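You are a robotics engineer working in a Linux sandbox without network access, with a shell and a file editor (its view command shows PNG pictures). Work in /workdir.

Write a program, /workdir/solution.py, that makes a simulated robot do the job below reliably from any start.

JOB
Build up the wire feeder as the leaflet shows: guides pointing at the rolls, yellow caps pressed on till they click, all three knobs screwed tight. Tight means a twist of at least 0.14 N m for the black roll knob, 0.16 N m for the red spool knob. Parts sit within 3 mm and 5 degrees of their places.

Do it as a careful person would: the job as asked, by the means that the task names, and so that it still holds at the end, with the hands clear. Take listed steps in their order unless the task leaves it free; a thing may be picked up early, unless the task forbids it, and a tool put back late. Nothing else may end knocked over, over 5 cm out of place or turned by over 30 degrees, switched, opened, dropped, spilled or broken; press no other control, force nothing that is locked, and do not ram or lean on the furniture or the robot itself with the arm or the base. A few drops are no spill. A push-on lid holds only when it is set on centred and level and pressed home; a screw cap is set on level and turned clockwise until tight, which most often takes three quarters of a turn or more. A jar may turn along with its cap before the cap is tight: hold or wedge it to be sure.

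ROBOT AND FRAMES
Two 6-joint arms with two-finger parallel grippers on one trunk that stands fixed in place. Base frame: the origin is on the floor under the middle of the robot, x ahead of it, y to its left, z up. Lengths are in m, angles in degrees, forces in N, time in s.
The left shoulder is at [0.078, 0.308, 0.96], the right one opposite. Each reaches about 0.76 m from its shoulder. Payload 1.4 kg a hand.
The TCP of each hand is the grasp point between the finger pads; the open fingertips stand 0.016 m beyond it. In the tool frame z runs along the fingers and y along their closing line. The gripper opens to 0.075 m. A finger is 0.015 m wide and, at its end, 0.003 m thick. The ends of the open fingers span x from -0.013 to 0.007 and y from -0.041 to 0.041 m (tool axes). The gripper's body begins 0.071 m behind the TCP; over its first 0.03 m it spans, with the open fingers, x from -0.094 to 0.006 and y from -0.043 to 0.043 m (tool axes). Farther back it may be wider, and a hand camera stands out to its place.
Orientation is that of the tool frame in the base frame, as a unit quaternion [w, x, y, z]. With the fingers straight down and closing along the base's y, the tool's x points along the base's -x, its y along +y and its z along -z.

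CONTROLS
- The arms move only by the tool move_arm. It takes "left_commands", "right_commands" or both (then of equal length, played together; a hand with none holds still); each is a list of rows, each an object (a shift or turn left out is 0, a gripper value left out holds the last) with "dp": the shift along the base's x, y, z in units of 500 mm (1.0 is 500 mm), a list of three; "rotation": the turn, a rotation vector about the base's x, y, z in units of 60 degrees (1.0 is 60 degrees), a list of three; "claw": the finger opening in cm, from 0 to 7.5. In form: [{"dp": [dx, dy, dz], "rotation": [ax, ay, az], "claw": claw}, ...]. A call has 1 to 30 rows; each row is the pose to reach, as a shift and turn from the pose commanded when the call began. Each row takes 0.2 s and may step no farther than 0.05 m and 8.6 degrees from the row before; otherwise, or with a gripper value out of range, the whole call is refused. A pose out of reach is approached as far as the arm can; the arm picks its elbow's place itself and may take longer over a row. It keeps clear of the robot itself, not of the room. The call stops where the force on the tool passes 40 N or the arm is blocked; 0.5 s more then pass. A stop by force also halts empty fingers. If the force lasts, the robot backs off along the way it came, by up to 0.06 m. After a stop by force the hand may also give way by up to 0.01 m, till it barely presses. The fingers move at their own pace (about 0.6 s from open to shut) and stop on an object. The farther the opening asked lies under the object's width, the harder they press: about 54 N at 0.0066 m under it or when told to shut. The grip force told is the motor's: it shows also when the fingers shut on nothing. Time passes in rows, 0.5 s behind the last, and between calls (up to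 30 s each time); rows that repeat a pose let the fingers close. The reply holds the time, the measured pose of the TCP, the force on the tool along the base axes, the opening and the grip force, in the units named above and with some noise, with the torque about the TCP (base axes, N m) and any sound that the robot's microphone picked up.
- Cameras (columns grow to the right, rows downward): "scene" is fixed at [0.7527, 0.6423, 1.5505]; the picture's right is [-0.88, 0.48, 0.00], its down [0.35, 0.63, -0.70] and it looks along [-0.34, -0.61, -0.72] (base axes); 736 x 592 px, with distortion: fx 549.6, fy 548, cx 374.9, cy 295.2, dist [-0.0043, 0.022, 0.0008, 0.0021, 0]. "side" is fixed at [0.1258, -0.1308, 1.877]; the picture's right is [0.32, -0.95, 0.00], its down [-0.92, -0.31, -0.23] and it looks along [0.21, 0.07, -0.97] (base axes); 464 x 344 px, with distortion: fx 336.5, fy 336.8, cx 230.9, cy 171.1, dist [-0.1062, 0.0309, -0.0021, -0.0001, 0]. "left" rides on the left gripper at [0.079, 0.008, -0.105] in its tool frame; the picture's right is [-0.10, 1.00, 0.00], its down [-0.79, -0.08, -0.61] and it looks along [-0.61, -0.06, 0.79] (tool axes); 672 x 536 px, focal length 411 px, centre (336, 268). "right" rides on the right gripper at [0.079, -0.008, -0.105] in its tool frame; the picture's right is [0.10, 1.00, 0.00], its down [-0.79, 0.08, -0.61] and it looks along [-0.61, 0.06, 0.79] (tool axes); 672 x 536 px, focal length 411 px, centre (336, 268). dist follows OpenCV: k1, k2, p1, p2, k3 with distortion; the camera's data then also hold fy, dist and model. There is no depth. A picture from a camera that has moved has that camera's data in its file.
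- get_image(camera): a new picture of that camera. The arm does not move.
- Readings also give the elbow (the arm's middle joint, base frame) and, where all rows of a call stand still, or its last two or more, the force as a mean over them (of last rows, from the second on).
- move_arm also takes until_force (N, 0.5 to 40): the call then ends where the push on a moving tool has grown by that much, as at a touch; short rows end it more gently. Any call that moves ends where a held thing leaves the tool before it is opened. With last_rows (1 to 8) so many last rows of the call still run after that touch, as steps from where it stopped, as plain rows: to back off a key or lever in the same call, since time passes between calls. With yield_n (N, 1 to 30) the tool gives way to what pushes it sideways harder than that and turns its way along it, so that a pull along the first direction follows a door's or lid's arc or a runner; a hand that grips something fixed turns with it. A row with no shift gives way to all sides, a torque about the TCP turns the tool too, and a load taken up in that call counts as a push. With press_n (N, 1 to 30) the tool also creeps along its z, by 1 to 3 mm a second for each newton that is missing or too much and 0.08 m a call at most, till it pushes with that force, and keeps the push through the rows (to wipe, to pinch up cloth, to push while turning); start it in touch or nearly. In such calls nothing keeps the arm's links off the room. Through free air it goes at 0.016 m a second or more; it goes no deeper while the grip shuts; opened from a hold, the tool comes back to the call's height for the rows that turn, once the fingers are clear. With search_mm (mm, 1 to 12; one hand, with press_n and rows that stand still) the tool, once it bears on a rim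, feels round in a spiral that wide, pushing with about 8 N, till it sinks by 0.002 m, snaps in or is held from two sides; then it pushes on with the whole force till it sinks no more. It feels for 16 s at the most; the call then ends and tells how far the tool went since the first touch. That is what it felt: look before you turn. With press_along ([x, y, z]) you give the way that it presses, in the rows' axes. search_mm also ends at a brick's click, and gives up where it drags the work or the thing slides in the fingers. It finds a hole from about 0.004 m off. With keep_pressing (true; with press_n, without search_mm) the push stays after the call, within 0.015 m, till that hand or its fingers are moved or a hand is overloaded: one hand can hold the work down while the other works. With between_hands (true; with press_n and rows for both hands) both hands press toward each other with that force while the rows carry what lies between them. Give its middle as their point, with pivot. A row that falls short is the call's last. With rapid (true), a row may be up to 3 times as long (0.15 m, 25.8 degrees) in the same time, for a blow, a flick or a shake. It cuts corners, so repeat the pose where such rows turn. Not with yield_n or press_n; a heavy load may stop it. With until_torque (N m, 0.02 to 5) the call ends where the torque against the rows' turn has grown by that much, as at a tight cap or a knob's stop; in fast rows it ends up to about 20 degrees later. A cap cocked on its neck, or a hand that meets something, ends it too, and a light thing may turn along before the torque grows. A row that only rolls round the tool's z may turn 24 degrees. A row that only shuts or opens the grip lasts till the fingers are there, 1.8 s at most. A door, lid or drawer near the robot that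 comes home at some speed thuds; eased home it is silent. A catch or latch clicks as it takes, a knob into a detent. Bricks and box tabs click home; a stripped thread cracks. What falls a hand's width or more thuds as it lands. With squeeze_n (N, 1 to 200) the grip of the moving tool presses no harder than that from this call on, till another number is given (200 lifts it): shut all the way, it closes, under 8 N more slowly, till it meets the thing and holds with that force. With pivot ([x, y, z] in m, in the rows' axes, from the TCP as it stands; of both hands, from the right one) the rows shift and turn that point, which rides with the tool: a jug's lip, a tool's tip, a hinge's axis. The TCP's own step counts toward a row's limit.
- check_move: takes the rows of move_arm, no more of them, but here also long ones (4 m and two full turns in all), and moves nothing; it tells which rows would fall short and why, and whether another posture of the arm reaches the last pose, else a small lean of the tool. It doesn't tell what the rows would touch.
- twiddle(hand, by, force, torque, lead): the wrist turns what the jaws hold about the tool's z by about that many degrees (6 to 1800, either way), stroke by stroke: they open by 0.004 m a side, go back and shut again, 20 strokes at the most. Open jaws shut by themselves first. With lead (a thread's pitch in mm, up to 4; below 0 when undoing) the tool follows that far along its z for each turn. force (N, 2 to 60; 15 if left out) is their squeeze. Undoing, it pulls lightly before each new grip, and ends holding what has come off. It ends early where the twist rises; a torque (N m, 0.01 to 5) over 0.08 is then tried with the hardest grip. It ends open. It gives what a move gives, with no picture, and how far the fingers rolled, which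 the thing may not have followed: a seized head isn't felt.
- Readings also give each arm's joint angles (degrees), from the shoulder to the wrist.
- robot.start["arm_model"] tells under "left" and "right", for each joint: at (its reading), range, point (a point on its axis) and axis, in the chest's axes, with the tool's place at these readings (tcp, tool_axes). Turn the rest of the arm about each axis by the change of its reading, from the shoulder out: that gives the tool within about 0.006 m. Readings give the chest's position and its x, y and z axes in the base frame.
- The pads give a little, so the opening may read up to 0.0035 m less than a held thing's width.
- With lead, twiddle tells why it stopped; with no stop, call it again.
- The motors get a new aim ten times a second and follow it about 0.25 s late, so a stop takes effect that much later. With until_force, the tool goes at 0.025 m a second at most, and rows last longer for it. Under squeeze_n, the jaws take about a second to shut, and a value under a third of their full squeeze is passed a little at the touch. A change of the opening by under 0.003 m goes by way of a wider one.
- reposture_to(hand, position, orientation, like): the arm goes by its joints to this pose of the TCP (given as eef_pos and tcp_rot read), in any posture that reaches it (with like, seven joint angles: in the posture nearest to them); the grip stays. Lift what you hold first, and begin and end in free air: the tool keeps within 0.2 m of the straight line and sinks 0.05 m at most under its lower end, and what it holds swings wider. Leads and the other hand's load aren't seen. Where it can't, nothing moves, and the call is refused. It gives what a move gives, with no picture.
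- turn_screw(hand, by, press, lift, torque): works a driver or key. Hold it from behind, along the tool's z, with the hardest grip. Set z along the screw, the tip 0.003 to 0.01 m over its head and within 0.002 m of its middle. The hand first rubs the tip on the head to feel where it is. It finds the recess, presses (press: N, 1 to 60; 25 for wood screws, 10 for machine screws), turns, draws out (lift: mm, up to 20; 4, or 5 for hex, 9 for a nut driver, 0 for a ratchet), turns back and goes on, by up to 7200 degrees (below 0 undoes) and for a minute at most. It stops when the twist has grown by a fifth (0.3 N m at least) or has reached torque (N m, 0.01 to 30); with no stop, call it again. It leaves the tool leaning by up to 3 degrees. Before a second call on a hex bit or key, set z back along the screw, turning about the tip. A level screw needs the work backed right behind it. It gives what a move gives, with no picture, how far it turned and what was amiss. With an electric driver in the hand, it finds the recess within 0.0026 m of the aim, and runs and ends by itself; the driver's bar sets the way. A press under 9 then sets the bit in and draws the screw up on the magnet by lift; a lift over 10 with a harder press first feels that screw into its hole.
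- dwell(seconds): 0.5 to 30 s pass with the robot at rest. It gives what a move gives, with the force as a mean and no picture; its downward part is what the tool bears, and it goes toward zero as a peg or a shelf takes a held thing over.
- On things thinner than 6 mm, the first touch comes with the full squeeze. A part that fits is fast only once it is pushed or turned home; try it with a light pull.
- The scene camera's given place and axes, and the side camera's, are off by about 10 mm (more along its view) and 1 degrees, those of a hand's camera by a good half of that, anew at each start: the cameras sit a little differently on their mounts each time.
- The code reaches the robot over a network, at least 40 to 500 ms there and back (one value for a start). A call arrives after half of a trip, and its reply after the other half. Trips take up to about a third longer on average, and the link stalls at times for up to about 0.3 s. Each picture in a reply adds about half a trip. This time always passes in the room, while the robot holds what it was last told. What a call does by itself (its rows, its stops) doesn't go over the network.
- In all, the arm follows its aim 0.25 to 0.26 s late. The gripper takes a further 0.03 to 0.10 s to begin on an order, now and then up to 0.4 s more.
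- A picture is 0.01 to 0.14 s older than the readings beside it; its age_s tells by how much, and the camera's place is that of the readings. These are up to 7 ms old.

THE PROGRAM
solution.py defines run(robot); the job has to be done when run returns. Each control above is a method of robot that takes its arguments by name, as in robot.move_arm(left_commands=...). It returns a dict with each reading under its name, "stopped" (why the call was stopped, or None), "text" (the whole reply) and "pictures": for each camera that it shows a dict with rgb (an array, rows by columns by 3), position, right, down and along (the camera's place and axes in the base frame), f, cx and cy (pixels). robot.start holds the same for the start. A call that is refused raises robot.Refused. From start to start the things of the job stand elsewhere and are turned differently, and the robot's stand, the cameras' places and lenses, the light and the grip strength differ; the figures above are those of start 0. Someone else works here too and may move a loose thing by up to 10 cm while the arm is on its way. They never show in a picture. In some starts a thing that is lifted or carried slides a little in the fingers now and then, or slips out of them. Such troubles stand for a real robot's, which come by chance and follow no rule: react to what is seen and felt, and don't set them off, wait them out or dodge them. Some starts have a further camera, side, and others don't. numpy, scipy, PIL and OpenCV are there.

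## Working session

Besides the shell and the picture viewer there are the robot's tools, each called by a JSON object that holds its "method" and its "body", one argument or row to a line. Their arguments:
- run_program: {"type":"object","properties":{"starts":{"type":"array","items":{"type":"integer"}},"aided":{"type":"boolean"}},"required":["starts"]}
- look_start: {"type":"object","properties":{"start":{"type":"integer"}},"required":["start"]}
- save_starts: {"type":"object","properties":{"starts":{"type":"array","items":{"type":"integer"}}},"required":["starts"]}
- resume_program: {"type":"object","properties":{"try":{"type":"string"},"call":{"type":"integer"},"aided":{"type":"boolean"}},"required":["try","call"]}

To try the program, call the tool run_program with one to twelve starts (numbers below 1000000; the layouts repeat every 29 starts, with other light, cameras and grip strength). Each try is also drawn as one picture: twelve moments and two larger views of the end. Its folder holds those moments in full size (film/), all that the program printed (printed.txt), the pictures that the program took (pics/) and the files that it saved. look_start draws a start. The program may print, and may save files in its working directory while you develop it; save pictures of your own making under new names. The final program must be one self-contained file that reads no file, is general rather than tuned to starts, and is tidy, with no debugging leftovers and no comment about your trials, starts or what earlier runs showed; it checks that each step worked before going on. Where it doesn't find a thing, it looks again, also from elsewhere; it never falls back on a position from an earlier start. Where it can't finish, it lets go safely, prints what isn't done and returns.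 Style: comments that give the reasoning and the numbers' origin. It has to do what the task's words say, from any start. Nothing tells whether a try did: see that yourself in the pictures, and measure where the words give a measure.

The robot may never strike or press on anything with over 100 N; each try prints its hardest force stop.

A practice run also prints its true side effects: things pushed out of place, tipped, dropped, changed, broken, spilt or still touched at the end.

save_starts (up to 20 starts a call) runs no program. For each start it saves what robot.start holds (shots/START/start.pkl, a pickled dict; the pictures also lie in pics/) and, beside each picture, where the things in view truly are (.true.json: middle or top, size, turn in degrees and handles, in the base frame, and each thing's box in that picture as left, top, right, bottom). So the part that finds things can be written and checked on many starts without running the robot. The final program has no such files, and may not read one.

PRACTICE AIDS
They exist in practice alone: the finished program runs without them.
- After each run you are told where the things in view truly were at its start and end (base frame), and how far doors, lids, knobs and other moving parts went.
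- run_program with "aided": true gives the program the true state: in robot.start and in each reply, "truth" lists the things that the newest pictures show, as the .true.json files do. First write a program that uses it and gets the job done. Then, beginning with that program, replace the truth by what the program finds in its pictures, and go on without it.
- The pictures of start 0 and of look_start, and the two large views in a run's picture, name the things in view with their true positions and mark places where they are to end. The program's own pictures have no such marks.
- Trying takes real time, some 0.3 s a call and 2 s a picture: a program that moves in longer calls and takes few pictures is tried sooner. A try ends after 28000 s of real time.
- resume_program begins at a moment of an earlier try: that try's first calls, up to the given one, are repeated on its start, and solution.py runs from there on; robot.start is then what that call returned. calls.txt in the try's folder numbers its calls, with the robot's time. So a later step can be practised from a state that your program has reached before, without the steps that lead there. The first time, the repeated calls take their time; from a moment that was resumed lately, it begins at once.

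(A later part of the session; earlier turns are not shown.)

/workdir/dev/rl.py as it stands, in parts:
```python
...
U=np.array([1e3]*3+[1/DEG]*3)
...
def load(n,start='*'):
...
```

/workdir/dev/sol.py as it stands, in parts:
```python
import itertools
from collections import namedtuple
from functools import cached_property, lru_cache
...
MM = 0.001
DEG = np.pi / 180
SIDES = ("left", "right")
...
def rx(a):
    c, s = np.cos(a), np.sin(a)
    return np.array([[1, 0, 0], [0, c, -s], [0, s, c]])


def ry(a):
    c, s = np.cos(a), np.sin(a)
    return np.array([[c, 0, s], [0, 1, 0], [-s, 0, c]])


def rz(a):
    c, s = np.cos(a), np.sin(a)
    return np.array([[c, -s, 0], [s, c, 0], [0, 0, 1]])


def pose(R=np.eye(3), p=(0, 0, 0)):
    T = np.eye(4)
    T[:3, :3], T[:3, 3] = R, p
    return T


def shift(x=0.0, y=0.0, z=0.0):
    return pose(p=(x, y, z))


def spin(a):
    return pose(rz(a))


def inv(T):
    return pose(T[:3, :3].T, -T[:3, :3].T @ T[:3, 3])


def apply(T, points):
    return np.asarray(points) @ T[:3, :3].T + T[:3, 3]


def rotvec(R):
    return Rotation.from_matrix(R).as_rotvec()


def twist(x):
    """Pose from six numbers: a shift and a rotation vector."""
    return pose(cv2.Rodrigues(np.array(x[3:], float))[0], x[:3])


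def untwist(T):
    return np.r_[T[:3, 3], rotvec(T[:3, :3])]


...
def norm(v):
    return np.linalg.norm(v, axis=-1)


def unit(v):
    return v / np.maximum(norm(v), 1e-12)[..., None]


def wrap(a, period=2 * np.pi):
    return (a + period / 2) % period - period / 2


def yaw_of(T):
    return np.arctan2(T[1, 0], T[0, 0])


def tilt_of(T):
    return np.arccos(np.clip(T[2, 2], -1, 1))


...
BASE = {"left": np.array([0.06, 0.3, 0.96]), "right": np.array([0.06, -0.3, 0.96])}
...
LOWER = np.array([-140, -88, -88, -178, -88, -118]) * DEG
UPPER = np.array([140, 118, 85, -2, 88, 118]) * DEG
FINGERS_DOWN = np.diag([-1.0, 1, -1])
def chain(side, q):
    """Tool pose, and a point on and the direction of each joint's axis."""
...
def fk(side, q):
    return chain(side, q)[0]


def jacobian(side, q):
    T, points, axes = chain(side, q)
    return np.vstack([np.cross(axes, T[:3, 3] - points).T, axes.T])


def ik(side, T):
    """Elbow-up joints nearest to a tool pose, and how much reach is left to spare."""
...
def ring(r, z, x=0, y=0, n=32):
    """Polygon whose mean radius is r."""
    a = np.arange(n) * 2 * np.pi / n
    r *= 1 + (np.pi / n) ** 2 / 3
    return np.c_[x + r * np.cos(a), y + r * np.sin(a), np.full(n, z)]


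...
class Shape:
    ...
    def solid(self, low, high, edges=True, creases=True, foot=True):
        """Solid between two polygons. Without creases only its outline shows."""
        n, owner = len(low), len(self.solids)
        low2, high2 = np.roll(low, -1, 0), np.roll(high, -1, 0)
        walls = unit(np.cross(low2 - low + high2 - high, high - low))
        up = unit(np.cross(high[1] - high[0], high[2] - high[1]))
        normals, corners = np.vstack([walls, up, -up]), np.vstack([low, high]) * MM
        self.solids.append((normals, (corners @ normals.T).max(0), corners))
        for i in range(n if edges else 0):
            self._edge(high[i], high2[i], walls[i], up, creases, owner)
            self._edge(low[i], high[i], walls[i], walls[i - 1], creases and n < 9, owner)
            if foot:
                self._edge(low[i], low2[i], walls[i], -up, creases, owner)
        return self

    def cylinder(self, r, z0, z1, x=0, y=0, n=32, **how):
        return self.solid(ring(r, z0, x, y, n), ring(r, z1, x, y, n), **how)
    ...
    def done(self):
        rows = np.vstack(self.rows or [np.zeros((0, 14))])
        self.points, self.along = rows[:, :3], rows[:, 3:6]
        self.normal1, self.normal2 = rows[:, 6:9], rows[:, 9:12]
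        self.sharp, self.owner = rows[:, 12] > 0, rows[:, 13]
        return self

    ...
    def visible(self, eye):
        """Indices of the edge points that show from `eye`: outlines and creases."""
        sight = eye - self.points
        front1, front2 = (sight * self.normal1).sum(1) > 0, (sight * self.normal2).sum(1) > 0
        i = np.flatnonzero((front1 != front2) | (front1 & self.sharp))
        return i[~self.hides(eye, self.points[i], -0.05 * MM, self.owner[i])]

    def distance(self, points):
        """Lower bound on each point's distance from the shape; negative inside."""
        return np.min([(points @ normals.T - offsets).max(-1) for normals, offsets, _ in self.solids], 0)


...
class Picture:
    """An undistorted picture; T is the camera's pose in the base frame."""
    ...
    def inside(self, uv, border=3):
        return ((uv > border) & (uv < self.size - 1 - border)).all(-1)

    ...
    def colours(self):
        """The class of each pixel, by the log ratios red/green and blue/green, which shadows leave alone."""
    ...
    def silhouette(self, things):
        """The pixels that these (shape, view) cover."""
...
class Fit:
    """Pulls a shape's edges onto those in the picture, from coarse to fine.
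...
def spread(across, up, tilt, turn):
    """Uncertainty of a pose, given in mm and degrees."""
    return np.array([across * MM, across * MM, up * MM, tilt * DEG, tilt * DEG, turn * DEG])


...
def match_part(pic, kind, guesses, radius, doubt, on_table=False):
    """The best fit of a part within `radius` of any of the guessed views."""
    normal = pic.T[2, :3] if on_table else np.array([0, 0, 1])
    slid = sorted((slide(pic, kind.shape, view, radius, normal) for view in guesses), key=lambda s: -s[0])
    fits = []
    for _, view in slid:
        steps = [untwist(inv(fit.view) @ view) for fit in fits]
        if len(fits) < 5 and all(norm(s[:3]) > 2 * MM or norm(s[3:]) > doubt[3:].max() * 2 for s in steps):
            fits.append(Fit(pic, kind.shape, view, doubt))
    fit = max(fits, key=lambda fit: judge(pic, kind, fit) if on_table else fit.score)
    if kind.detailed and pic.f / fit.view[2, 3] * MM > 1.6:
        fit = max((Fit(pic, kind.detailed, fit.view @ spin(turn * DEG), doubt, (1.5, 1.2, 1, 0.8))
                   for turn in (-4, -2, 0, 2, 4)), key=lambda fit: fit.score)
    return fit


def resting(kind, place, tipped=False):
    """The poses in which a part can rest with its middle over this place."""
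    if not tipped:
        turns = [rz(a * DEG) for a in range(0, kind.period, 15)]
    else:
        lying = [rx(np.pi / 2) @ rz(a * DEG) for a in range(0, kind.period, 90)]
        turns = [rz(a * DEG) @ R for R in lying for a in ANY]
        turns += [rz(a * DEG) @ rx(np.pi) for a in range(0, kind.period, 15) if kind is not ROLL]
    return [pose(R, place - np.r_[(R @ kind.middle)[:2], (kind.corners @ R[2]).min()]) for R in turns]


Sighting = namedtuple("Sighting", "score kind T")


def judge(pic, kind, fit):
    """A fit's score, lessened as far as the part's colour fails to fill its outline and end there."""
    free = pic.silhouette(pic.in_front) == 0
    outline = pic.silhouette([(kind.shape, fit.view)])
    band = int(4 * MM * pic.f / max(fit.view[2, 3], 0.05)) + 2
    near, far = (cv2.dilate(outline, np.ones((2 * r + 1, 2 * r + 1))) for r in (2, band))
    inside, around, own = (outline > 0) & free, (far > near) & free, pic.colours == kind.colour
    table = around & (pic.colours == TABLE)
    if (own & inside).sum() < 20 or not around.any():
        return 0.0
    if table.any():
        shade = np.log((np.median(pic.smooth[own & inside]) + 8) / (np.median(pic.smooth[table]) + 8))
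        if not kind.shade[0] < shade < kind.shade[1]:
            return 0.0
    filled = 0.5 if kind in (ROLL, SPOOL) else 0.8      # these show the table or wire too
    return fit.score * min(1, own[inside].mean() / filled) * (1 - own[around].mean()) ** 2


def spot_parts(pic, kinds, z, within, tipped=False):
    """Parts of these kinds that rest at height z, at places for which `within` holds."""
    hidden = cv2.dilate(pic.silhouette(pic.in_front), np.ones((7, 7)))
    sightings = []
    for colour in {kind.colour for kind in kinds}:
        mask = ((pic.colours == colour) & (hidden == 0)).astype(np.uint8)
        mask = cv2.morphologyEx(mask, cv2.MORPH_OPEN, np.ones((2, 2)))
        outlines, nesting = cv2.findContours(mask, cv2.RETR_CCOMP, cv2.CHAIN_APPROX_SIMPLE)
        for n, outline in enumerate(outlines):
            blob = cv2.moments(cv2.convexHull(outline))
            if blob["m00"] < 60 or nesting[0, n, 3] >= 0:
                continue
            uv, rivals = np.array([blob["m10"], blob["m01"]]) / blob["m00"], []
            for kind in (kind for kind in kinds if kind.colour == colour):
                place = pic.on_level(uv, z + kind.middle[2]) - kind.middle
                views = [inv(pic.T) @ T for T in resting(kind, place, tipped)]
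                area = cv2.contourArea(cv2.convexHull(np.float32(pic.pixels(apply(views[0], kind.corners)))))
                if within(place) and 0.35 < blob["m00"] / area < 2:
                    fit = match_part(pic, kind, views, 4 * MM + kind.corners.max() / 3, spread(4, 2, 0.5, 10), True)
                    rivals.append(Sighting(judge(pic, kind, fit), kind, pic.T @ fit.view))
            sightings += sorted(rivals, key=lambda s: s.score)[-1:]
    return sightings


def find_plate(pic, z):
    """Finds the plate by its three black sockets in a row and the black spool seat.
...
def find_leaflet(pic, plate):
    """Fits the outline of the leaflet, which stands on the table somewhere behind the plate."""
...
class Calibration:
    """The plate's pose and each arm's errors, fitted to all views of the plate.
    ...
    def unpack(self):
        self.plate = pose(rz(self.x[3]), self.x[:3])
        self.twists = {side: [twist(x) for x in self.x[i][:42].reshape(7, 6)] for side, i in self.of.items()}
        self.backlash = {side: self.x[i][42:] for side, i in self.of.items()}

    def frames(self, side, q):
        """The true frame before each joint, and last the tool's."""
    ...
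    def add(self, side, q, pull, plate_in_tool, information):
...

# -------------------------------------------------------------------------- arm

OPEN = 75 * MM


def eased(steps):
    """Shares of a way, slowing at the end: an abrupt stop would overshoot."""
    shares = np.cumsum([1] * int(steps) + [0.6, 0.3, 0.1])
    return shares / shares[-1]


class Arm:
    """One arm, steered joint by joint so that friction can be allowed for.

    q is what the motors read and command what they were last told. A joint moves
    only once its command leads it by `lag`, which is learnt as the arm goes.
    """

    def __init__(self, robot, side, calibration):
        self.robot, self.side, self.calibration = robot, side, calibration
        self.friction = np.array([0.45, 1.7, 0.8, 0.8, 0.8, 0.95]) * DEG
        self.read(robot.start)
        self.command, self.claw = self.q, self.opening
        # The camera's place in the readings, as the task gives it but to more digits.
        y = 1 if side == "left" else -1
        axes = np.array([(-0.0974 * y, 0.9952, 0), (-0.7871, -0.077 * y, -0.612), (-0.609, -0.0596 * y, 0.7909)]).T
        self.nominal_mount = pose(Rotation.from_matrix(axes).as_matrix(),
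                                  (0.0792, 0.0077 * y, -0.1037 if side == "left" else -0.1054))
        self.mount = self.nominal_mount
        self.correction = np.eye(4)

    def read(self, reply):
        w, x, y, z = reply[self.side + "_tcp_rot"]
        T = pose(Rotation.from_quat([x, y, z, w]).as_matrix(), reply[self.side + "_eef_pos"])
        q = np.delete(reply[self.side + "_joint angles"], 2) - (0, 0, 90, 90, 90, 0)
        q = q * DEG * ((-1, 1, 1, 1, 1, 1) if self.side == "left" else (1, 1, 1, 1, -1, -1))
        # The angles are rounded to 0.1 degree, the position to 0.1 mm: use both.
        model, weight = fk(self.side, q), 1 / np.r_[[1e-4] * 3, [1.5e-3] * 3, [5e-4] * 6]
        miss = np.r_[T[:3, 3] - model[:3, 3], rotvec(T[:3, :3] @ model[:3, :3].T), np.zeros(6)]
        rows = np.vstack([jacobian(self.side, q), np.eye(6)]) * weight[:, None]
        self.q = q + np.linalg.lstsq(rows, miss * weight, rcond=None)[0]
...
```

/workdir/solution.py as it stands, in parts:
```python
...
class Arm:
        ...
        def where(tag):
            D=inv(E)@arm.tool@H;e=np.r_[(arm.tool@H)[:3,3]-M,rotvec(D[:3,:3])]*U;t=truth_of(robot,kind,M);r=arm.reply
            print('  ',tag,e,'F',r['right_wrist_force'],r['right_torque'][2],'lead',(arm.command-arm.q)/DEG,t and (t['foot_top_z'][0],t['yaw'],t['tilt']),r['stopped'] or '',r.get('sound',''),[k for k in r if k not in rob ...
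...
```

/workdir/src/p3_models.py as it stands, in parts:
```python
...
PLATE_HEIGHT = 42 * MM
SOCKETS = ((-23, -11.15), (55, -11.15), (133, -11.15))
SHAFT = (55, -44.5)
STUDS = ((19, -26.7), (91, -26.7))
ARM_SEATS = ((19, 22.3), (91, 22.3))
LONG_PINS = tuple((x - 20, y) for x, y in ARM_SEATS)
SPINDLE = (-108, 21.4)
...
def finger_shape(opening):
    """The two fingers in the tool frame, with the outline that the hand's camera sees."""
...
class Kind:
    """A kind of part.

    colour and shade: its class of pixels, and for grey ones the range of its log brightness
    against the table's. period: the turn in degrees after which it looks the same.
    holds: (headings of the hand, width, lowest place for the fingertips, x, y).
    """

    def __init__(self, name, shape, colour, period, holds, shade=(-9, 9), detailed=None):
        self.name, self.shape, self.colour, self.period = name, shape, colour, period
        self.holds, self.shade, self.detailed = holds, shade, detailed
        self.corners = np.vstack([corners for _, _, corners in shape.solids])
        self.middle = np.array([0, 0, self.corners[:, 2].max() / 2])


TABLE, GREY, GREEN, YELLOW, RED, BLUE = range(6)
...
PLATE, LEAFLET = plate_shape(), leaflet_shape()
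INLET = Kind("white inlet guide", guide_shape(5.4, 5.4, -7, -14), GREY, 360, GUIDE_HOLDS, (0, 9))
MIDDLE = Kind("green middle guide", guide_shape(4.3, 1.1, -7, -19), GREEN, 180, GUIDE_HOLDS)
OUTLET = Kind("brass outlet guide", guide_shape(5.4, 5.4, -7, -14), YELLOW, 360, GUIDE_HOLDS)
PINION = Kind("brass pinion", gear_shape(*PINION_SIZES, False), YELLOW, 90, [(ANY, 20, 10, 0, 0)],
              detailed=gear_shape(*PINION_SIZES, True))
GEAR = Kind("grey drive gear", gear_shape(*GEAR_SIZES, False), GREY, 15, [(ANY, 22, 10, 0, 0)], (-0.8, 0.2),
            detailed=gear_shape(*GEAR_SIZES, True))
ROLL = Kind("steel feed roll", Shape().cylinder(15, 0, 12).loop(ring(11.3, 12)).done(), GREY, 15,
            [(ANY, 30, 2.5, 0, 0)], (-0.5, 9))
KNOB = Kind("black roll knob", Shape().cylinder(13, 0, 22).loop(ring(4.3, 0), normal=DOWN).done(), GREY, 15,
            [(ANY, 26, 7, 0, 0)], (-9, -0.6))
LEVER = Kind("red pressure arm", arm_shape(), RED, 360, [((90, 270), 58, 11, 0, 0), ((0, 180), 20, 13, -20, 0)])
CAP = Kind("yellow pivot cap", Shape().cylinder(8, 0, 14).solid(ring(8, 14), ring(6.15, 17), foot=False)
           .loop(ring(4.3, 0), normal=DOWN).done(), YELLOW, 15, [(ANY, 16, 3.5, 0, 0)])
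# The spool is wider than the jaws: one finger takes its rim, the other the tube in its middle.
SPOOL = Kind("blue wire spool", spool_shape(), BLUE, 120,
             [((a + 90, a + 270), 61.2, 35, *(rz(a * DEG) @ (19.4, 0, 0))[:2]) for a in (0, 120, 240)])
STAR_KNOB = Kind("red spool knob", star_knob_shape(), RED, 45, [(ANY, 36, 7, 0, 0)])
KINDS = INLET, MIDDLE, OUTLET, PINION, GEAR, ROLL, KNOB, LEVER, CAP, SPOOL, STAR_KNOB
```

View /workdir/v/a.jpg

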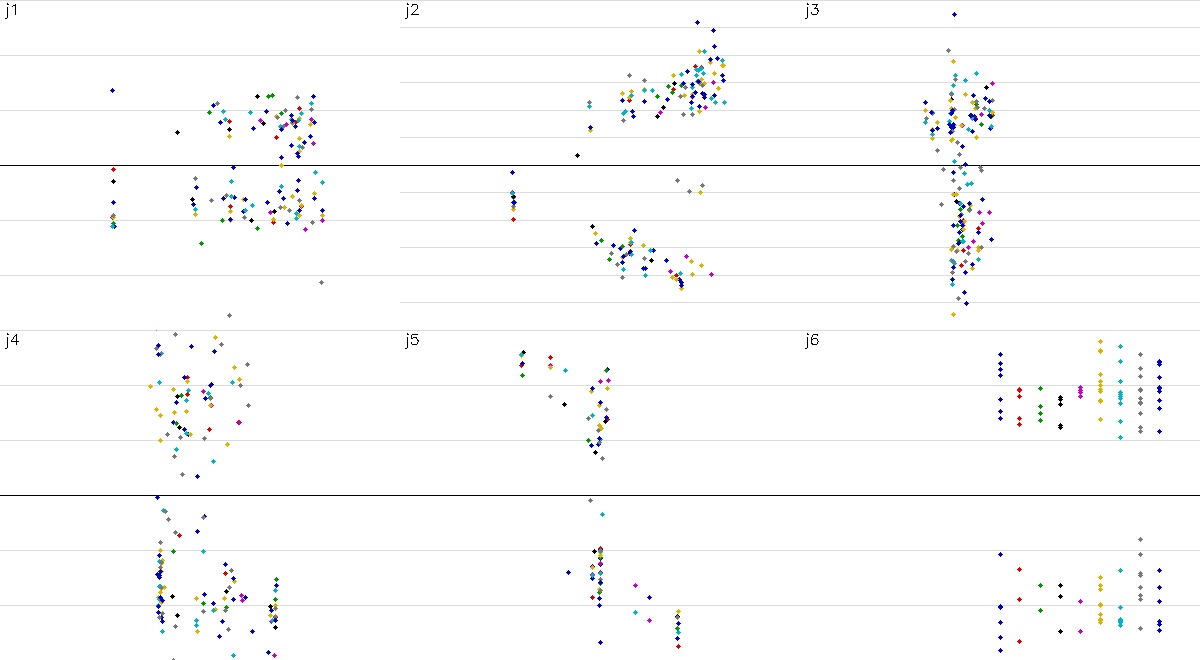

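```bash
cd /workdir/runs; sed -e 's/"right joints[^"]*"//' -e 's/  */ /g' 014_start87/out.txt | cut -c1-210 | grep -A45 "^cap seen" | grep -v -e '^stops so' -e '1.0\]\]$' -e '^$' | tail -17; grep -A3 "^arm seen" 014_start87/out.txt | cut -c1-100; cd ../dev; python - <<'E'
from rl import *
import collections
C=collections.Counter()
for s in(0,29,58,87):
    L,P=load(14,s)
    for e in L:
        o=e.get('o',{})
        if o.get('stopped'):C[o['stopped']]+=1
        for k in o:
            if k not in L[0]['o']:C[k+(str(o[k]) if 'oun' in k or 'hear' in k else '')]+=1
print(C)
E
```

```text
 peck [-0. 0.] [ 0.01 -0.11 0. ] [-1.53 -1.06 -4.49 0.15 1.15 -0.16] F [-3.5, -1.9, 1.3] 0.01 lead [ 0.08 1.68 -0. -0.06 -0.15 0. ] (0.814, 35.0, 1) []
 peck [ 0.27 -0.02] [-0.14 0.1 0. ] [-2.19 -0.14 -4.68 0.11 1.29 -0.01] F [-4.8, -1.7, 1.6] 0.01 lead [-0.1 1.59 0.1 -0.23 0.15 -0.01] (0.814, 35.0, 1) []
 peck [-0.39 0.01] [-0.05 -0.16 0. ] [-1.77 -1.02 -4.76 -0.05 1.31 -0.1 ] F [-4.5, -1.4, 1.3] 0.01 lead [ 0.03 1.69 -0.08 0.04 0. 0. ] (0.814, 35.0, 1) []
 held 0.30 [ 0.13 -0.91 -0.08 0.04 0.06 0.05] plate 0.77 695 [ 0.06 -0.26 -0.45 0.03 -0. 0. ] true-est [-6.51 -1.5 8.56] tilt 1
 peck [ 0.06 -0.1 ] [-0.05 0.38 0. ] [-1.97 -1.46 -4.42 0.34 1.33 -0.02] F [0.4, 0.0, 1.8] -0.01 lead [ 0.04 1.76 -0.11 -0.08 0. -0.01] (0.814, 35.0, 1) []
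 held 0.28 [ 1.11 0.41 0.26 -0.06 -0.02 0.09] plate 0.78 697 [-0.6 0.39 0.1 0.01 -0.07 -0.05] true-est [-7.43 -2.61 8.28] tilt 1
 press 3 [-0.41 1.01 -6.11 0.1 1.19 0.18] F [2.5, 0.9, 6.2] 0.01 lead [-0.06 2.39 1.23 0.35 0.11 0.01] (0.812, 35.0, 1) []
 press 6 [-0.35 0.81 -6.81 0.11 1.23 0.16] F [-0.4, 0.4, 7.5] -0.02 lead [-0.05 3.3 1.8 0.43 0.14 0. ] (0.812, 35.0, 1) []
 press 10 [-0.58 0.57 -7.8 0.14 1.3 0.15] F [1.7, -0.3, 11.8] -0.03 lead [-0.04 4.57 2.42 0.58 0.17 -0. ] (0.811, 35.0, 1) []
 press 15 [ -1.04 -0.42 -12.48 0.13 1.57 0.09] F [0.0, -0.2, 17.0] 0.0 lead [-0.02 5.89 2.91 1.18 0.32 -0.01] (0.807, 35.0, 1) [, 'heard']
heard: snap
 press 20 [ -1.32 -0.68 -13.24 0.16 1.67 0.08] F [0.6, 1.2, 21.5] 0.0 lead [-0.01 7.48 3.81 1.26 0.37 -0.02] (0.807, 35.0, 1) []
 press 25 [ -3.78 -1.2 -15.35 0.34 2.12 0.23] F [-0.7, -0.8, 26.3] -0.02 lead [-0.05 9.1 4.36 1.26 0.4 -0.1 ] (0.807, 36.0, 1) []
 press 30 [ -0.24 -0.28 -11.28 0.11 1.37 0.07] F [-0.6, -0.7, 5.0] -0.03 lead [ 0.01 10.99 5.72 1.45 0.37 -0.03] (0.807, 36.0, 1) stopped in row 2 (right hand): the arm was blocked (hand on something outside); 
stopped in row 2 (right hand): the arm was blocked (hand on something outside); the commanded pose is now the measured one
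 press 36 [ -0.35 -0.85 -11.12 -0.13 1.02 0.03] F [4.2, 2.3, 9.3] 0.01 lead [ 0.03 13.64 5.6 2.53 0.49 -0.03] (0.807, 36.0, 1) [, 'stops so far']
{'name': 'yellow pivot cap', 'centre': [0.605, -0.117, 0.748], 'size': [0.016, 0.016, 0.017], 'yaw': 139.0, 'tilt': 90, 'foot_top_z': [0.739, 0.757]} [ 530.4 -117.78 801.56]
arm seen 0.85 [ 625.87 -388.04  736.93] 53 [0.623, -0.396]
no plan
cap seen 0.39 [ 405.89 -418.05  733.67] 6 [0.402, -0.418]
 plan pitch 15 [-18.87  28.54  22.91 -63.65   0.99   5.36] [ 21.05  52.65 -36.38 -28.83   1.33   4.9
Counter({"right joints allow a turn about the tool's z of": 1036, 'taken': 277, 'left_mean force': 266, 'right_mean force': 266, 'stops so far': 244, "left joints allow a turn about the tool's z of": 4, 'stopped in row 2 (right hand): the arm was blocked (hand on something outside); the commanded pose is now the measured one': 3, 'stopped in row 2 (right hand)': 3, 'right hand out of reach, approached as far as the arm can': 3, 'heardthud': 2, 'stopped in row 8 (right hand)': 2, 'stopped in row 8 (right hand): the force on the tool passed its limit at 40 N (the readings are from after the stop); the commanded pose is now the measured one': 1, 'stopped in row 8 (right hand): the held thing left the tool; the commanded pose is now the measured one': 1, 'heardsnap': 1, 'heardpop': 1})
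```

```bash
cd /workdir/dev; python - <<'E'
s=open('../src/p5_arm.py').read()
a=s.index("# -------------------------------------------------------------------------- arm")
s=s[:a]+'''# -------------------------------------------------------------------------- arm

OPEN = 75 * MM
SHOULDER = np.eye(6)[1]
STIFFNESS = np.array([80, 80, 80, 10, 10, 3.5])     # N m per radian of lead, from the force readings


class Setback(Exception):
    """A step went wrong; the job takes stock and tries again."""


def eased(steps):
    """Shares of a way, slowing at the end: an abrupt stop would overshoot."""
    shares = np.cumsum([1] * int(steps) + [0.6, 0.3, 0.1])
    return shares / shares[-1]


def friction(q, way):
    """How far each command must lead to keep its joint moving that way.

    Measured as the lag at the end of slow moves. The shoulder's grows with the
    arm's reach, and lifting takes more than lowering.
    """
    reach = norm((chain("left", q)[1][4] - BASE["left"])[:2])
    return np.where(way > 0, [0.4, 0.55 + 2 * reach, 0.85, 0.85, 0.72, 0.9],
                    [-0.4, -0.3 - 3.8 * reach, -1.2, -0.85, -0.72, -0.9]) * DEG


class Arm:
    """One arm, steered joint by joint so that friction can be allowed for.

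    q is what the motors read and command what they were last told.
    load is the kind of part in the hand and held its pose in the tool frame.
    """

    def __init__(self, robot, side, calibration):
        self.robot, self.side, self.calibration = robot, side, calibration
        self.sounds = []
        self.read(robot.start)
        self.command, self.claw = self.q, self.opening
        self.load = self.held = None
        # The camera's place in the readings, as the task gives it but to more digits.
        y = self.outwards = 1 if side == "left" else -1
        axes = np.array([(-0.0974 * y, 0.9952, 0), (-0.7871, -0.077 * y, -0.612), (-0.609, -0.0596 * y, 0.7909)]).T
        self.mount = pose(Rotation.from_matrix(axes).as_matrix(), (0.0792, 0.0077 * y, -0.10455 + 0.00085 * y))
        self.correction = np.eye(4)     # what a close view of the plate adds to the calibration
        self.parked = np.array([55 * y, -15, 10, -5, 0, 0]) * DEG

    def read(self, reply):
        w, x, y, z = reply[self.side + "_tcp_rot"]
        T = pose(Rotation.from_quat([x, y, z, w]).as_matrix(), reply[self.side + "_eef_pos"])
        q = np.delete(reply[self.side + "_joint angles"], 2) - (0, 0, 90, 90, 90, 0)
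        q = q * DEG * ((-1, 1, 1, 1, 1, 1) if self.side == "left" else (1, 1, 1, 1, -1, -1))
        # The angles are rounded to 0.1 degree, the position to 0.1 mm: use both.
        model, weight = fk(self.side, q), 1 / np.r_[[1e-4] * 3, [1.5e-3] * 3, [5e-4] * 6]
        miss = np.r_[T[:3, 3] - model[:3, 3], rotvec(T[:3, :3] @ model[:3, :3].T), np.zeros(6)]
        rows = np.vstack([jacobian(self.side, q), np.eye(6)]) * weight[:, None]
        self.q = q + np.linalg.lstsq(rows, miss * weight, rcond=None)[0]
        self.opening, self.reply = reply[self.side + "_gripper_width"], reply
        self.sounds.append(str(reply.get("heard", "")))

    @property
    def pull(self):
        return np.tanh((self.command - self.q) / (0.3 * DEG))

    @property
    def joints(self):
        """The readings less the backlash."""
        return self.q + self.calibration.backlash[self.side] * self.pull

    def tool_at(self, q):
        return self.correction @ self.calibration.frames(self.side, q)[-1]

    @property
    def tool(self):
        """Where the tool truly is."""
        return self.tool_at(self.joints)

    @property
    def part(self):
        return self.tool @ self.held

    def bearing(self, point):
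        return np.arctan2(*(point - BASE[self.side])[1::-1])

    def nearest(self, T):
        """The joints that bring the tool truly nearest to T, and the reach to spare."""
        q, spare = ik(self.side, T)
        for _ in range(3 if spare > -0.03 else 0):
            q, spare = ik(self.side, T @ inv(self.tool_at(q)) @ fk(self.side, q))
        return q, spare

    def solve(self, T, slack=2 * MM, margin=0.0):
        """The joints at which the tool truly is at T; None if out of reach."""
        q, spare = self.nearest(T)
        return q if spare > slack and (q > LOWER + margin).all() and (q < UPPER - margin).all() else None

    def towards(self, T):
        """The joints for T, or for a pose as near to it as the arm gets without a straight elbow."""
        q, spare = self.nearest(T)
        if spare < 2 * MM:
            q, _ = self.nearest(shift(*rz(q[0]) @ (spare - 2 * MM, 0, 0)) @ T)
        return np.clip(q, LOWER, UPPER)

    def send(self, commands, claw=None, **options):
        """Plays joint commands as rows, split where a step would be too long. False if stopped."""
        self.claw = self.claw if claw is None else float(np.clip(claw, 0, OPEN))
        steps, todo = [self.command], list(np.clip(commands, LOWER - DEG, UPPER + DEG))
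        while todo:
            step = untwist(inv(fk(self.side, steps[-1])) @ fk(self.side, todo[0]))
            if norm(step[:3]) > 0.049 or norm(step[3:]) > 8.4 * DEG:
                todo.insert(0, (steps[-1] + todo[0]) / 2)
            else:
                steps.append(todo.pop(0))
        for batch in np.array_split(steps[1:], (len(steps) + 28) // 30):
            start = fk(self.side, self.command)
            rows = [dict(dp=((T[:3, 3] - start[:3, 3]) / 0.5).tolist(), claw=self.claw * 100,
                         rotation=(rotvec(T[:3, :3] @ start[:3, :3].T) / (60 * DEG)).tolist())
                    for T in (fk(self.side, q) for q in batch)]
            self.read(self.robot.move_arm(**{self.side + "_commands": rows}, **options))
            self.command = batch[-1]
            if self.reply["stopped"] or "out of reach" in self.reply["text"]:
                self.rest()
                return False
        return True

    def rest(self):
        """Sets the command to the present pose outright; rows only ever shift it."""
        T = fk(self.side, self.q)
        x, y, z, w = Rotation.from_matrix(T[:3, :3]).as_quat()
        self.command = self.q
        with contextlib.suppress(self.robot.Refused):
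            self.read(self.robot.reposture_to(hand=self.side, position=T[:3, 3].tolist(), orientation=[w, x, y, z]))

    def follow(self, path, claw=None, dwell=0, **options):
        """Moves the joints along a path, each command leading by the joint's friction."""
        last, commands = self.joints, []
        lead = np.clip(self.command - last, 0.6 * friction(last, -1), 0.6 * friction(last, 1))
        for q in path:
            lead = np.where(np.abs(q - last) > 0.02 * DEG, friction(q, q - last), lead)
            commands += [q + lead] if commands else [last + lead, q + lead]
            last = q
        return self.send(commands + commands[-1:] * dwell, claw, **options)

    def go(self, T, step=5 * MM, dwell=1):
        """Moves the tool along a straight line, by `step` a row."""
        start = self.tool
        way = untwist(inv(start) @ T)
        shares = eased(max(norm(way[:3]), 0.1 * norm(way[3:])) / step)
        return self.follow([self.towards(start @ twist(way * s)) for s in shares], dwell=dwell)

    def grip(self, claw, **options):
        self.send([self.joints], claw, **options)

    def steps_to(self, frame, T):
        """The small joint steps that bring a frame on the tool to the place and heading of T.

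        The base and elbow joints are left out: they stick and jump by millimetres.
        """
        now, J = self.tool @ frame, jacobian(self.side, self.joints)
        J[:3] += np.cross(J[3:].T, now[:3, 3] - self.tool[:3, 3]).T
        turn, steps = rotvec(T[:3, :3] @ now[:3, :3].T)[2], np.zeros(6)
        n = 4 if abs(turn) > 0.8 * DEG else 3
        rows, joints = [0, 1, 2, 5][:n], [1, 3, 4, 5][:n]
        steps[joints] = np.linalg.solve(J[np.ix_(rows, joints)], np.r_[T[:3, 3] - now[:3, 3], turn][:n])
        return np.clip(steps, -4 * DEG, 4 * DEG)

    @staticmethod
    def pulse(steps):
        """The lead that, held for one row, moves each wrist joint by its step (from the measured response)."""
        size = np.abs(steps[3:])
        lead = np.minimum(np.array([0.9, 1.3, 1.3]) * DEG + size / (0.42, 0.5, 0.45), 6 * DEG)
        return np.r_[0, 0, 0, np.sign(steps[3:]) * lead * (size > 0.04 * DEG)]

    def nudge(self, T):
        """Trims the tool's place by a few millimetres."""
        q, steps = self.joints, self.steps_to(np.eye(4), T)
        lead = friction(q, steps) * SHOULDER * (abs(steps[1]) > 0.2 * DEG)
        self.send([q + lead, q + lead + self.pulse(steps)] + [q + steps + lead] * 3)

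    def peck(self, T):
        """Lifts the held part a little, trims it over T and lets it down with 2 to 4 N.

        Only the shoulder lifts and lowers, so the trimmed wrist stays as it is.
        Over a hole the part goes on for about 6 mm below T.
        """
        q, steps = self.joints, self.steps_to(self.held, T)
        up, down = (friction(q, -1) - 1.3 * DEG) * SHOULDER, friction(q, 1) * SHOULDER
        lifted = q + steps * SHOULDER + up
        self.send([lifted, lifted, lifted + self.pulse(steps), q + steps + up]
                  + [q + steps + down + more * DEG * SHOULDER for more in (-0.8, 0.2, 0.6, 0.9, 0.9)])

    def press(self, force, shake=0.0, turn=0.0):
        """Pushes down with about that force while the wrist circles and rolls with these leads."""
        q = self.joints
        push = -jacobian(self.side, q)[2]
        aim = q + push * force / STIFFNESS + friction(q, push) * (0, 1, 1, 0, 0, 0)
        phases = np.arange(12 if shake or turn else 0) * np.pi / 3
        wiggle = [np.array([0, 0, 0, shake * np.sin(a), shake * np.cos(a), turn * np.sin(a / 2)]) for a in phases]
        return self.send([aim] + [aim + lead for lead in wiggle] + [aim])

    def look(self):
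        """A picture from this hand's camera, with the camera's true pose."""
        pic = Picture(self.robot.get_image(camera=self.side)["pictures"][self.side])
        pic.T = self.tool @ self.mount
        pic.in_front = [(finger_shape(self.opening), inv(self.mount))]
        return pic

    def find_mount(self, pic):
        """Learns how the camera sits on the hand, from the outline of the open fingers."""
        fingers = finger_shape(self.opening)
        fits = [Fit(pic, fingers, shift(x * MM, y * MM, z * MM) @ inv(self.mount), spread(6, 6, 0.15, 0.15), (10, 6, 4, 2))
                for x, y, z in [(0, 0, 0), *itertools.product((-5, 0, 5), (-5, 5), (-8, 8))]]
        best = max(fits, key=lambda fit: fit.score)
        fit = Fit(pic, fingers, best.view, spread(4, 4, 0.5, 0.5), (2, 1.5, 1, 0.7))
        trace("fingers", self.side, fit.score)
        if fit.score > 0.6:
            self.mount = inv(fit.view)

    def sight_plate(self, pic):
        """Adds a view of the plate to the calibration; False if it is not seen."""
        guess = inv(pic.T) @ self.calibration.plate
        fit = Fit(pic, PLATE, guess, spread(5, 5, 1, 1), (6, 3, 1.5, 0.8))
        if fit.score < 0.7:
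            fit = find_plate(pic, self.calibration.plate[2, 3])
        if fit is None or fit.score < 0.6:
            return False
        fit = Fit(pic, PLATE, fit.view, spread(5, 5, 2, 2), (2, 1.2, 0.8, 0.7))
        self.calibration.add(self.side, self.q, self.pull, self.mount @ fit.view, fit.information)
        pic.T = self.calibration.plate @ inv(fit.view)
        return True

    def viewpoints(self, target, distances):
        """Postures, with their tool poses, from which the camera sees the target at these distances."""
        for turn, pitch, lean, distance in itertools.product((0, -35, 35, -70, 70), (-25, -5, 15, 30), (0, -20, 20), distances):
            R = rz(self.bearing(target) + turn * DEG) @ ry(-pitch * DEG) @ rx(lean * DEG) @ FINGERS_DOWN
            # The fingers fill the lower half of the picture, so aim with the upper one.
            T = pose(R, target - R @ apply(self.mount, distance * unit(np.array([0, -0.2, 1]))))
            q = self.solve(T, 10 * MM, 10 * DEG)
            if q is not None:
                yield q, T
'''
open('../src/p5_arm.py','w').write(s)
s=open('../src/p1_geometry.py').read().replace("import itertools\n","import contextlib\nimport itertools\n");open('../src/p1_geometry.py','w').write(s)

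s=open('../src/p2_shapes.py').read()
a=s.index("    def distance")
s=s[:a]+'''    def distance(self, points, limit=0.03):
        """Lower bound on each point's distance from the shape, up to `limit`; negative inside."""
        result = np.full(len(points), limit)
        for normals, offsets, corners in self.solids:
            near = ((points > corners.min(0) - limit) & (points < corners.max(0) + limit)).all(1)
            if near.any():
                result[near] = np.minimum(result[near], (points[near] @ normals.T - offsets).max(1))
        return result
'''
s=s.replace("        return self\n\n    def hides","        self.corners = np.vstack([corners for _, _, corners in self.solids])\n        return self\n\n    def hides").replace("np.vstack(self.rows or [np.zeros((0, 14))])","np.vstack(self.rows)")
open('../src/p2_shapes.py','w').write(s)

s=open('../src/p3_models.py').read()
s=s.replace("        self.corners = np.vstack([corners for _, _, corners in shape.solids])\n        self.middle = np.array([0, 0, self.corners[:, 2].max() / 2])",
"        self.height, self.radius = shape.corners[:, 2].max(), norm(shape.corners[:, :2]).max()\n        self.middle = np.array([0, 0, self.height / 2])")
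s=s.replace("GREY, 15,","GREY, 1,").replace("YELLOW, 15,","YELLOW, 1,").replace("after which it looks the same.","after which it looks the same (1: round).")
s+='''
# The leaflet's steps in their order. turn: the part's heading on the plate, which may differ by
# any multiple of `any_turn`. Heights: the part's foot when home, the mouth at which it must be
# lined up, and the top of whatever it has to pass on the way there.
Seat = namedtuple("Seat", "kind xy turn any_turn foot mouth top")
SEATS = [Seat(INLET, SOCKETS[0], 0, 360, 0, 7, 7), Seat(MIDDLE, SOCKETS[1], 0, 180, 0, 7, 7),
         Seat(OUTLET, SOCKETS[2], 180, 360, 0, 7, 7), Seat(PINION, SHAFT, 0, 90, 0, 15.4, 15.4),
         *(Seat(GEAR, xy, 0, 15, 0, 30, 30) for xy in STUDS),
         *(Seat(ROLL, xy, 0, 15, 8, 19.5, 30) for xy in STUDS),
         *(Seat(KNOB, xy, 0, 15, 20, 30, 30) for xy in STUDS),
         *(Seat(LEVER, xy, 0, 360, 0, 33, 33) for xy in ARM_SEATS),
         *(Seat(CAP, xy, 0, 15, 25, 33, 33) for xy in LONG_PINS),
         Seat(SPOOL, SPINDLE, 0, 15, 3, 46.5, 60.3), Seat(STAR_KNOB, SPINDLE, 0, 15, 48, 60.3, 60.3)]
'''
open('../src/p3_models.py','w').write(s)
s=open('../src/p4_vision.py').read()
s=s.replace("kind.corners.max() / 3","kind.radius / 3").replace("kind.corners","kind.shape.corners")
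s=s.replace("for turn in (-4, -2, 0, 2, 4))","for turn in (range(-12, 13, 2) if kind is PINION else range(-4, 5, 2)))")
s=s.replace("    return fit.score * min(1, own[inside].mean() / filled) * (1 - own[around].mean()) ** 2",
"    shown = fit.count / len((kind.shape.visible(inv(fit.view)[:3, 3])))\n    return fit.score * min(1, own[inside].mean() / filled) * (1 - own[around].mean()) ** 2 * min(1, 0.5 + shown)")
open('../src/p4_vision.py','w').write(s)
E
cat > ../src/p6_plan.py <<'E'


# --------------------------------------------------------------------- planning

@lru_cache(None)
def hand_points(opening_mm):
    """Points on the hand in the tool frame: fingers as seen, body and camera as the task gives them, plus 4 mm."""
    z = np.r_[16.4:-30:-3, -30:-71:-8]
    back, thick = (np.interp(-z, (-16.4, 11.4, 43, 71), sizes) for sizes in ((-9, -30, -58, -82), (3, 7.6, 20.6, 30)))
    outline = ((0, 0), (0, 0.5), (0, 1), (0.25, 0.8), (0.5, 0.6), (0.75, 0.4), (1, 0.2), (0.5, 0))
    points = [np.c_[6.5 + a * (back - 6.5), sign * (opening_mm / 2 + b * thick), z] for a, b in outline for sign in (-1, 1)]
    body, motor, camera = ((-98, 10), (-50, 50), (-105, -67)), ((-128, 0), (-50, 50), (-205, -140)), ((57, 99), (-28, 28), (-125, -85))
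    for box in (body, motor, camera):
        points.append(list(itertools.product(*(np.linspace(*ends, n) for ends, n in zip(box, (6, 6, 2))))))
    return np.vstack(points) * MM


Hold = namedtuple("Hold", "T width pitch")      # T: the tool's pose in the part's frame


def hold_at(heading, pitch, width, floor, x=0, y=0):
    """The hand leant back by `pitch`, with its lowest corner at `floor` and the part's axis 7 mm up the pads."""
    z = floor + 7.4 * np.cos(pitch * DEG) + 6.4 * abs(np.sin(pitch * DEG))
    R = rz(heading * DEG) @ ry(-pitch * DEG) @ FINGERS_DOWN
    return Hold(pose(R, np.array([x, y, z]) * MM) @ shift(z=-9 * MM), width * MM, pitch)


def holds(kind, pitches):
    return [hold_at(heading, pitch, *sizes) for pitch in pitches for headings, *sizes in kind.holds for heading in headings]


def upright(T):
    return tilt_of(T) < 15 * DEG


Move = namedtuple("Move", "cost arm part hold goal home")       # home: the goal is the part's seat


class Bench:
    """What is known to stand where, and the ways in which the arms can handle it."""

    def __init__(self, calibration):
        self.calibration, self.leaflet = calibration, None
        self.loose, self.fitted = [], []
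        self.table_top = []     # places where parts have stood, so the table is known to reach there

    @property
    def plate(self):
        return self.calibration.plate

    @property
    def table(self):
        return self.plate[2, 3] - PLATE_HEIGHT

    def seated(self, seat, height=None):
        return self.plate @ pose(rz(seat.turn * DEG), np.r_[seat.xy, seat.foot if height is None else height] * MM)

    def fixed(self):
        """(shape, pose) of all but the loose parts."""
        things = [(PLATE, self.plate)] + [(seat.kind.shape, self.seated(seat)) for seat in self.fitted]
        return things + ([] if self.leaflet is None else [(LEAFLET, self.plate @ self.leaflet)])

    def room(self, points, but=None, table=True):
        """How far these points stay from everything, up to 30 mm."""
        least = min(0.03, points[:, 2].min() - self.table) if table else 0.03
        for shape, T in self.fixed() + [(part.kind.shape, part.T) for part in self.loose if part is not but]:
            near = points[norm(points - T[:3, 3]) < norm(shape.corners).max() + 0.03]
            if len(near):
                least = min(least, shape.distance(apply(inv(T), near)).min())
        return least

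    def hand_room(self, T, opening, but=None):
        """Room round the hand. The fingertips work close above flat faces, so they count as 5 mm higher."""
        points = hand_points(round(opening / MM))
        return self.room(apply(T, points) + np.outer(points[:, 2] > 0, (0, 0, 5 * MM)), but)

    def effort(self, arm, T, width, but=None):
        """How awkward a pose is for an arm: stretched, twisted or cramped. Infinite if it can't be had."""
        q, spare = arm.nearest(T)
        if spare < 2 * MM or (q < LOWER + 2 * DEG).any() or (q > UPPER - 2 * DEG).any():
            return np.inf
        room = min(self.hand_room(T, min(OPEN, width + gap), but) for gap in (0, 10 * MM))
        if room < 1.5 * MM:
            return np.inf
        return 3 * np.exp(-spare / 0.015) + 3 * np.exp(-room / (3 * MM)) + 0.25 * q[5] ** 2 + q[4] ** 2

    def ways_to_take(self, arm, part):
        """(effort, hold) for every way in which the arm can take the part."""
        pitches = range(0, 66, 5) if upright(part.T) else range(-180, 180, 5)
        ways = [(self.effort(arm, part.T @ hold.T, hold.width, part), hold)
                for hold in holds(part.kind, pitches) if (part.T @ hold.T)[2, 2] < -0.4 and abs((part.T @ hold.T)[2, 1]) < 0.2]
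        return [way for way in ways if way[0] < np.inf]

    def way_home(self, arm, seat, hold, known):
        """(effort, pose) for the easiest heading in which a part so held goes onto its seat."""
        ways = []
        for turn in range(0, 360, seat.any_turn):
            goal = self.seated(seat) @ spin(turn * DEG)
            T = goal @ hold.T
            key = arm.side, *np.round(T[:3].ravel(), 4)
            if key not in known:
                known[key] = self.effort(arm, T, hold.width)
                if known[key] < np.inf:
                    known[key] = max(known[key], self.effort(arm, shift(z=(seat.top - seat.foot + 8) * MM) @ T, hold.width))
            # The more the hand leans, the worse its camera judges the part's place.
            ways.append((known[key] + (hold.pitch / 22) ** 2, goal))
        return min(ways, key=lambda way: way[0])

    def free_spots(self, part):
        """Clear places on the table at which to set a part down."""
        corners = apply(self.plate, PLATE.corners)
        outline = cv2.convexHull(np.float32(np.vstack([corners, *self.table_top])[:, :2]))
        rim = np.vstack([ring(r, 0.005, n=16) for r in (part.kind.radius / 2, part.kind.radius + 0.02)])
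        spots = (np.array([x, y, self.table]) for x in np.arange(0.2, 0.8, 0.025) for y in np.arange(-0.8, 0.8, 0.025))
        return [spot for spot in spots if cv2.pointPolygonTest(outline, spot[:2].tolist(), True) > 0
                and self.room(spot + rim, part, table=False) > 0.01]

    def plan(self, arms, seat, shun):
        """The best next move for a seat: straight home, or by way of the table for another hold or hand.

        shun(arm, hold) is the added cost of what has failed before.
        """
        known, moves = {}, []
        takes = [(effort + shun(arm, hold), arm, part, hold) for part in self.loose if part.kind is seat.kind
                 for arm in arms for effort, hold in self.ways_to_take(arm, part)]
        for effort, arm, part, hold in takes:
            if abs(hold.pitch) <= 50:
                more, goal = self.way_home(arm, seat, hold, known)
                moves.append(Move(effort + more, arm, part, hold, goal, True))
        easiest, fitter = min(((self.way_home(arm, seat, hold, known)[0], arm) for arm in arms
                               for hold in holds(seat.kind, range(0, 46, 5))), key=lambda way: way[0])
        # Handling a part twice is reckoned as costly as fitting it with the hand leant by 30 degrees.
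        detour = easiest + 2
        for effort, arm, part, hold in sorted(takes, key=lambda take: take[0] + abs(take[3].pitch) / 20)[:6]:
            if all(effort + detour < move.cost for move in moves):
                more, goal = self.way_to_table(arm, part, hold, fitter, seat, known)
                moves.append(Move(effort + detour + more, arm, part, hold, goal, False))
        return min((move for move in moves if move.cost < np.inf), key=lambda move: move.cost, default=None)

    def way_to_table(self, arm, part, hold, fitter, seat, known):
        """(cost, pose) for setting a part down as upright as can be, and handy for the arm that will fit it."""
        kind = part.kind
        second = min(holds(kind, range(0, 46, 5)), key=lambda other: self.way_home(fitter, seat, other, known)[0])
        pitches = [hold.pitch] if upright(part.T) else (-35, -25, 35, 45)
        options = []
        for spot in self.free_spots(part):
            # At 0.42 m from its shoulder an arm has the widest choice of holds.
            far = ((norm((spot - BASE[fitter.side])[:2]) - 0.42) / 0.15) ** 2 + norm(spot - part.T[:3, 3])
            for turn, pitch in itertools.product(range(-105, 106, 15), pitches):
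                R = rz(arm.bearing(spot) + turn * DEG) @ ry(-pitch * DEG) @ FINGERS_DOWN @ hold.T[:3, :3].T
                closing = R @ second.T[:3, 1]
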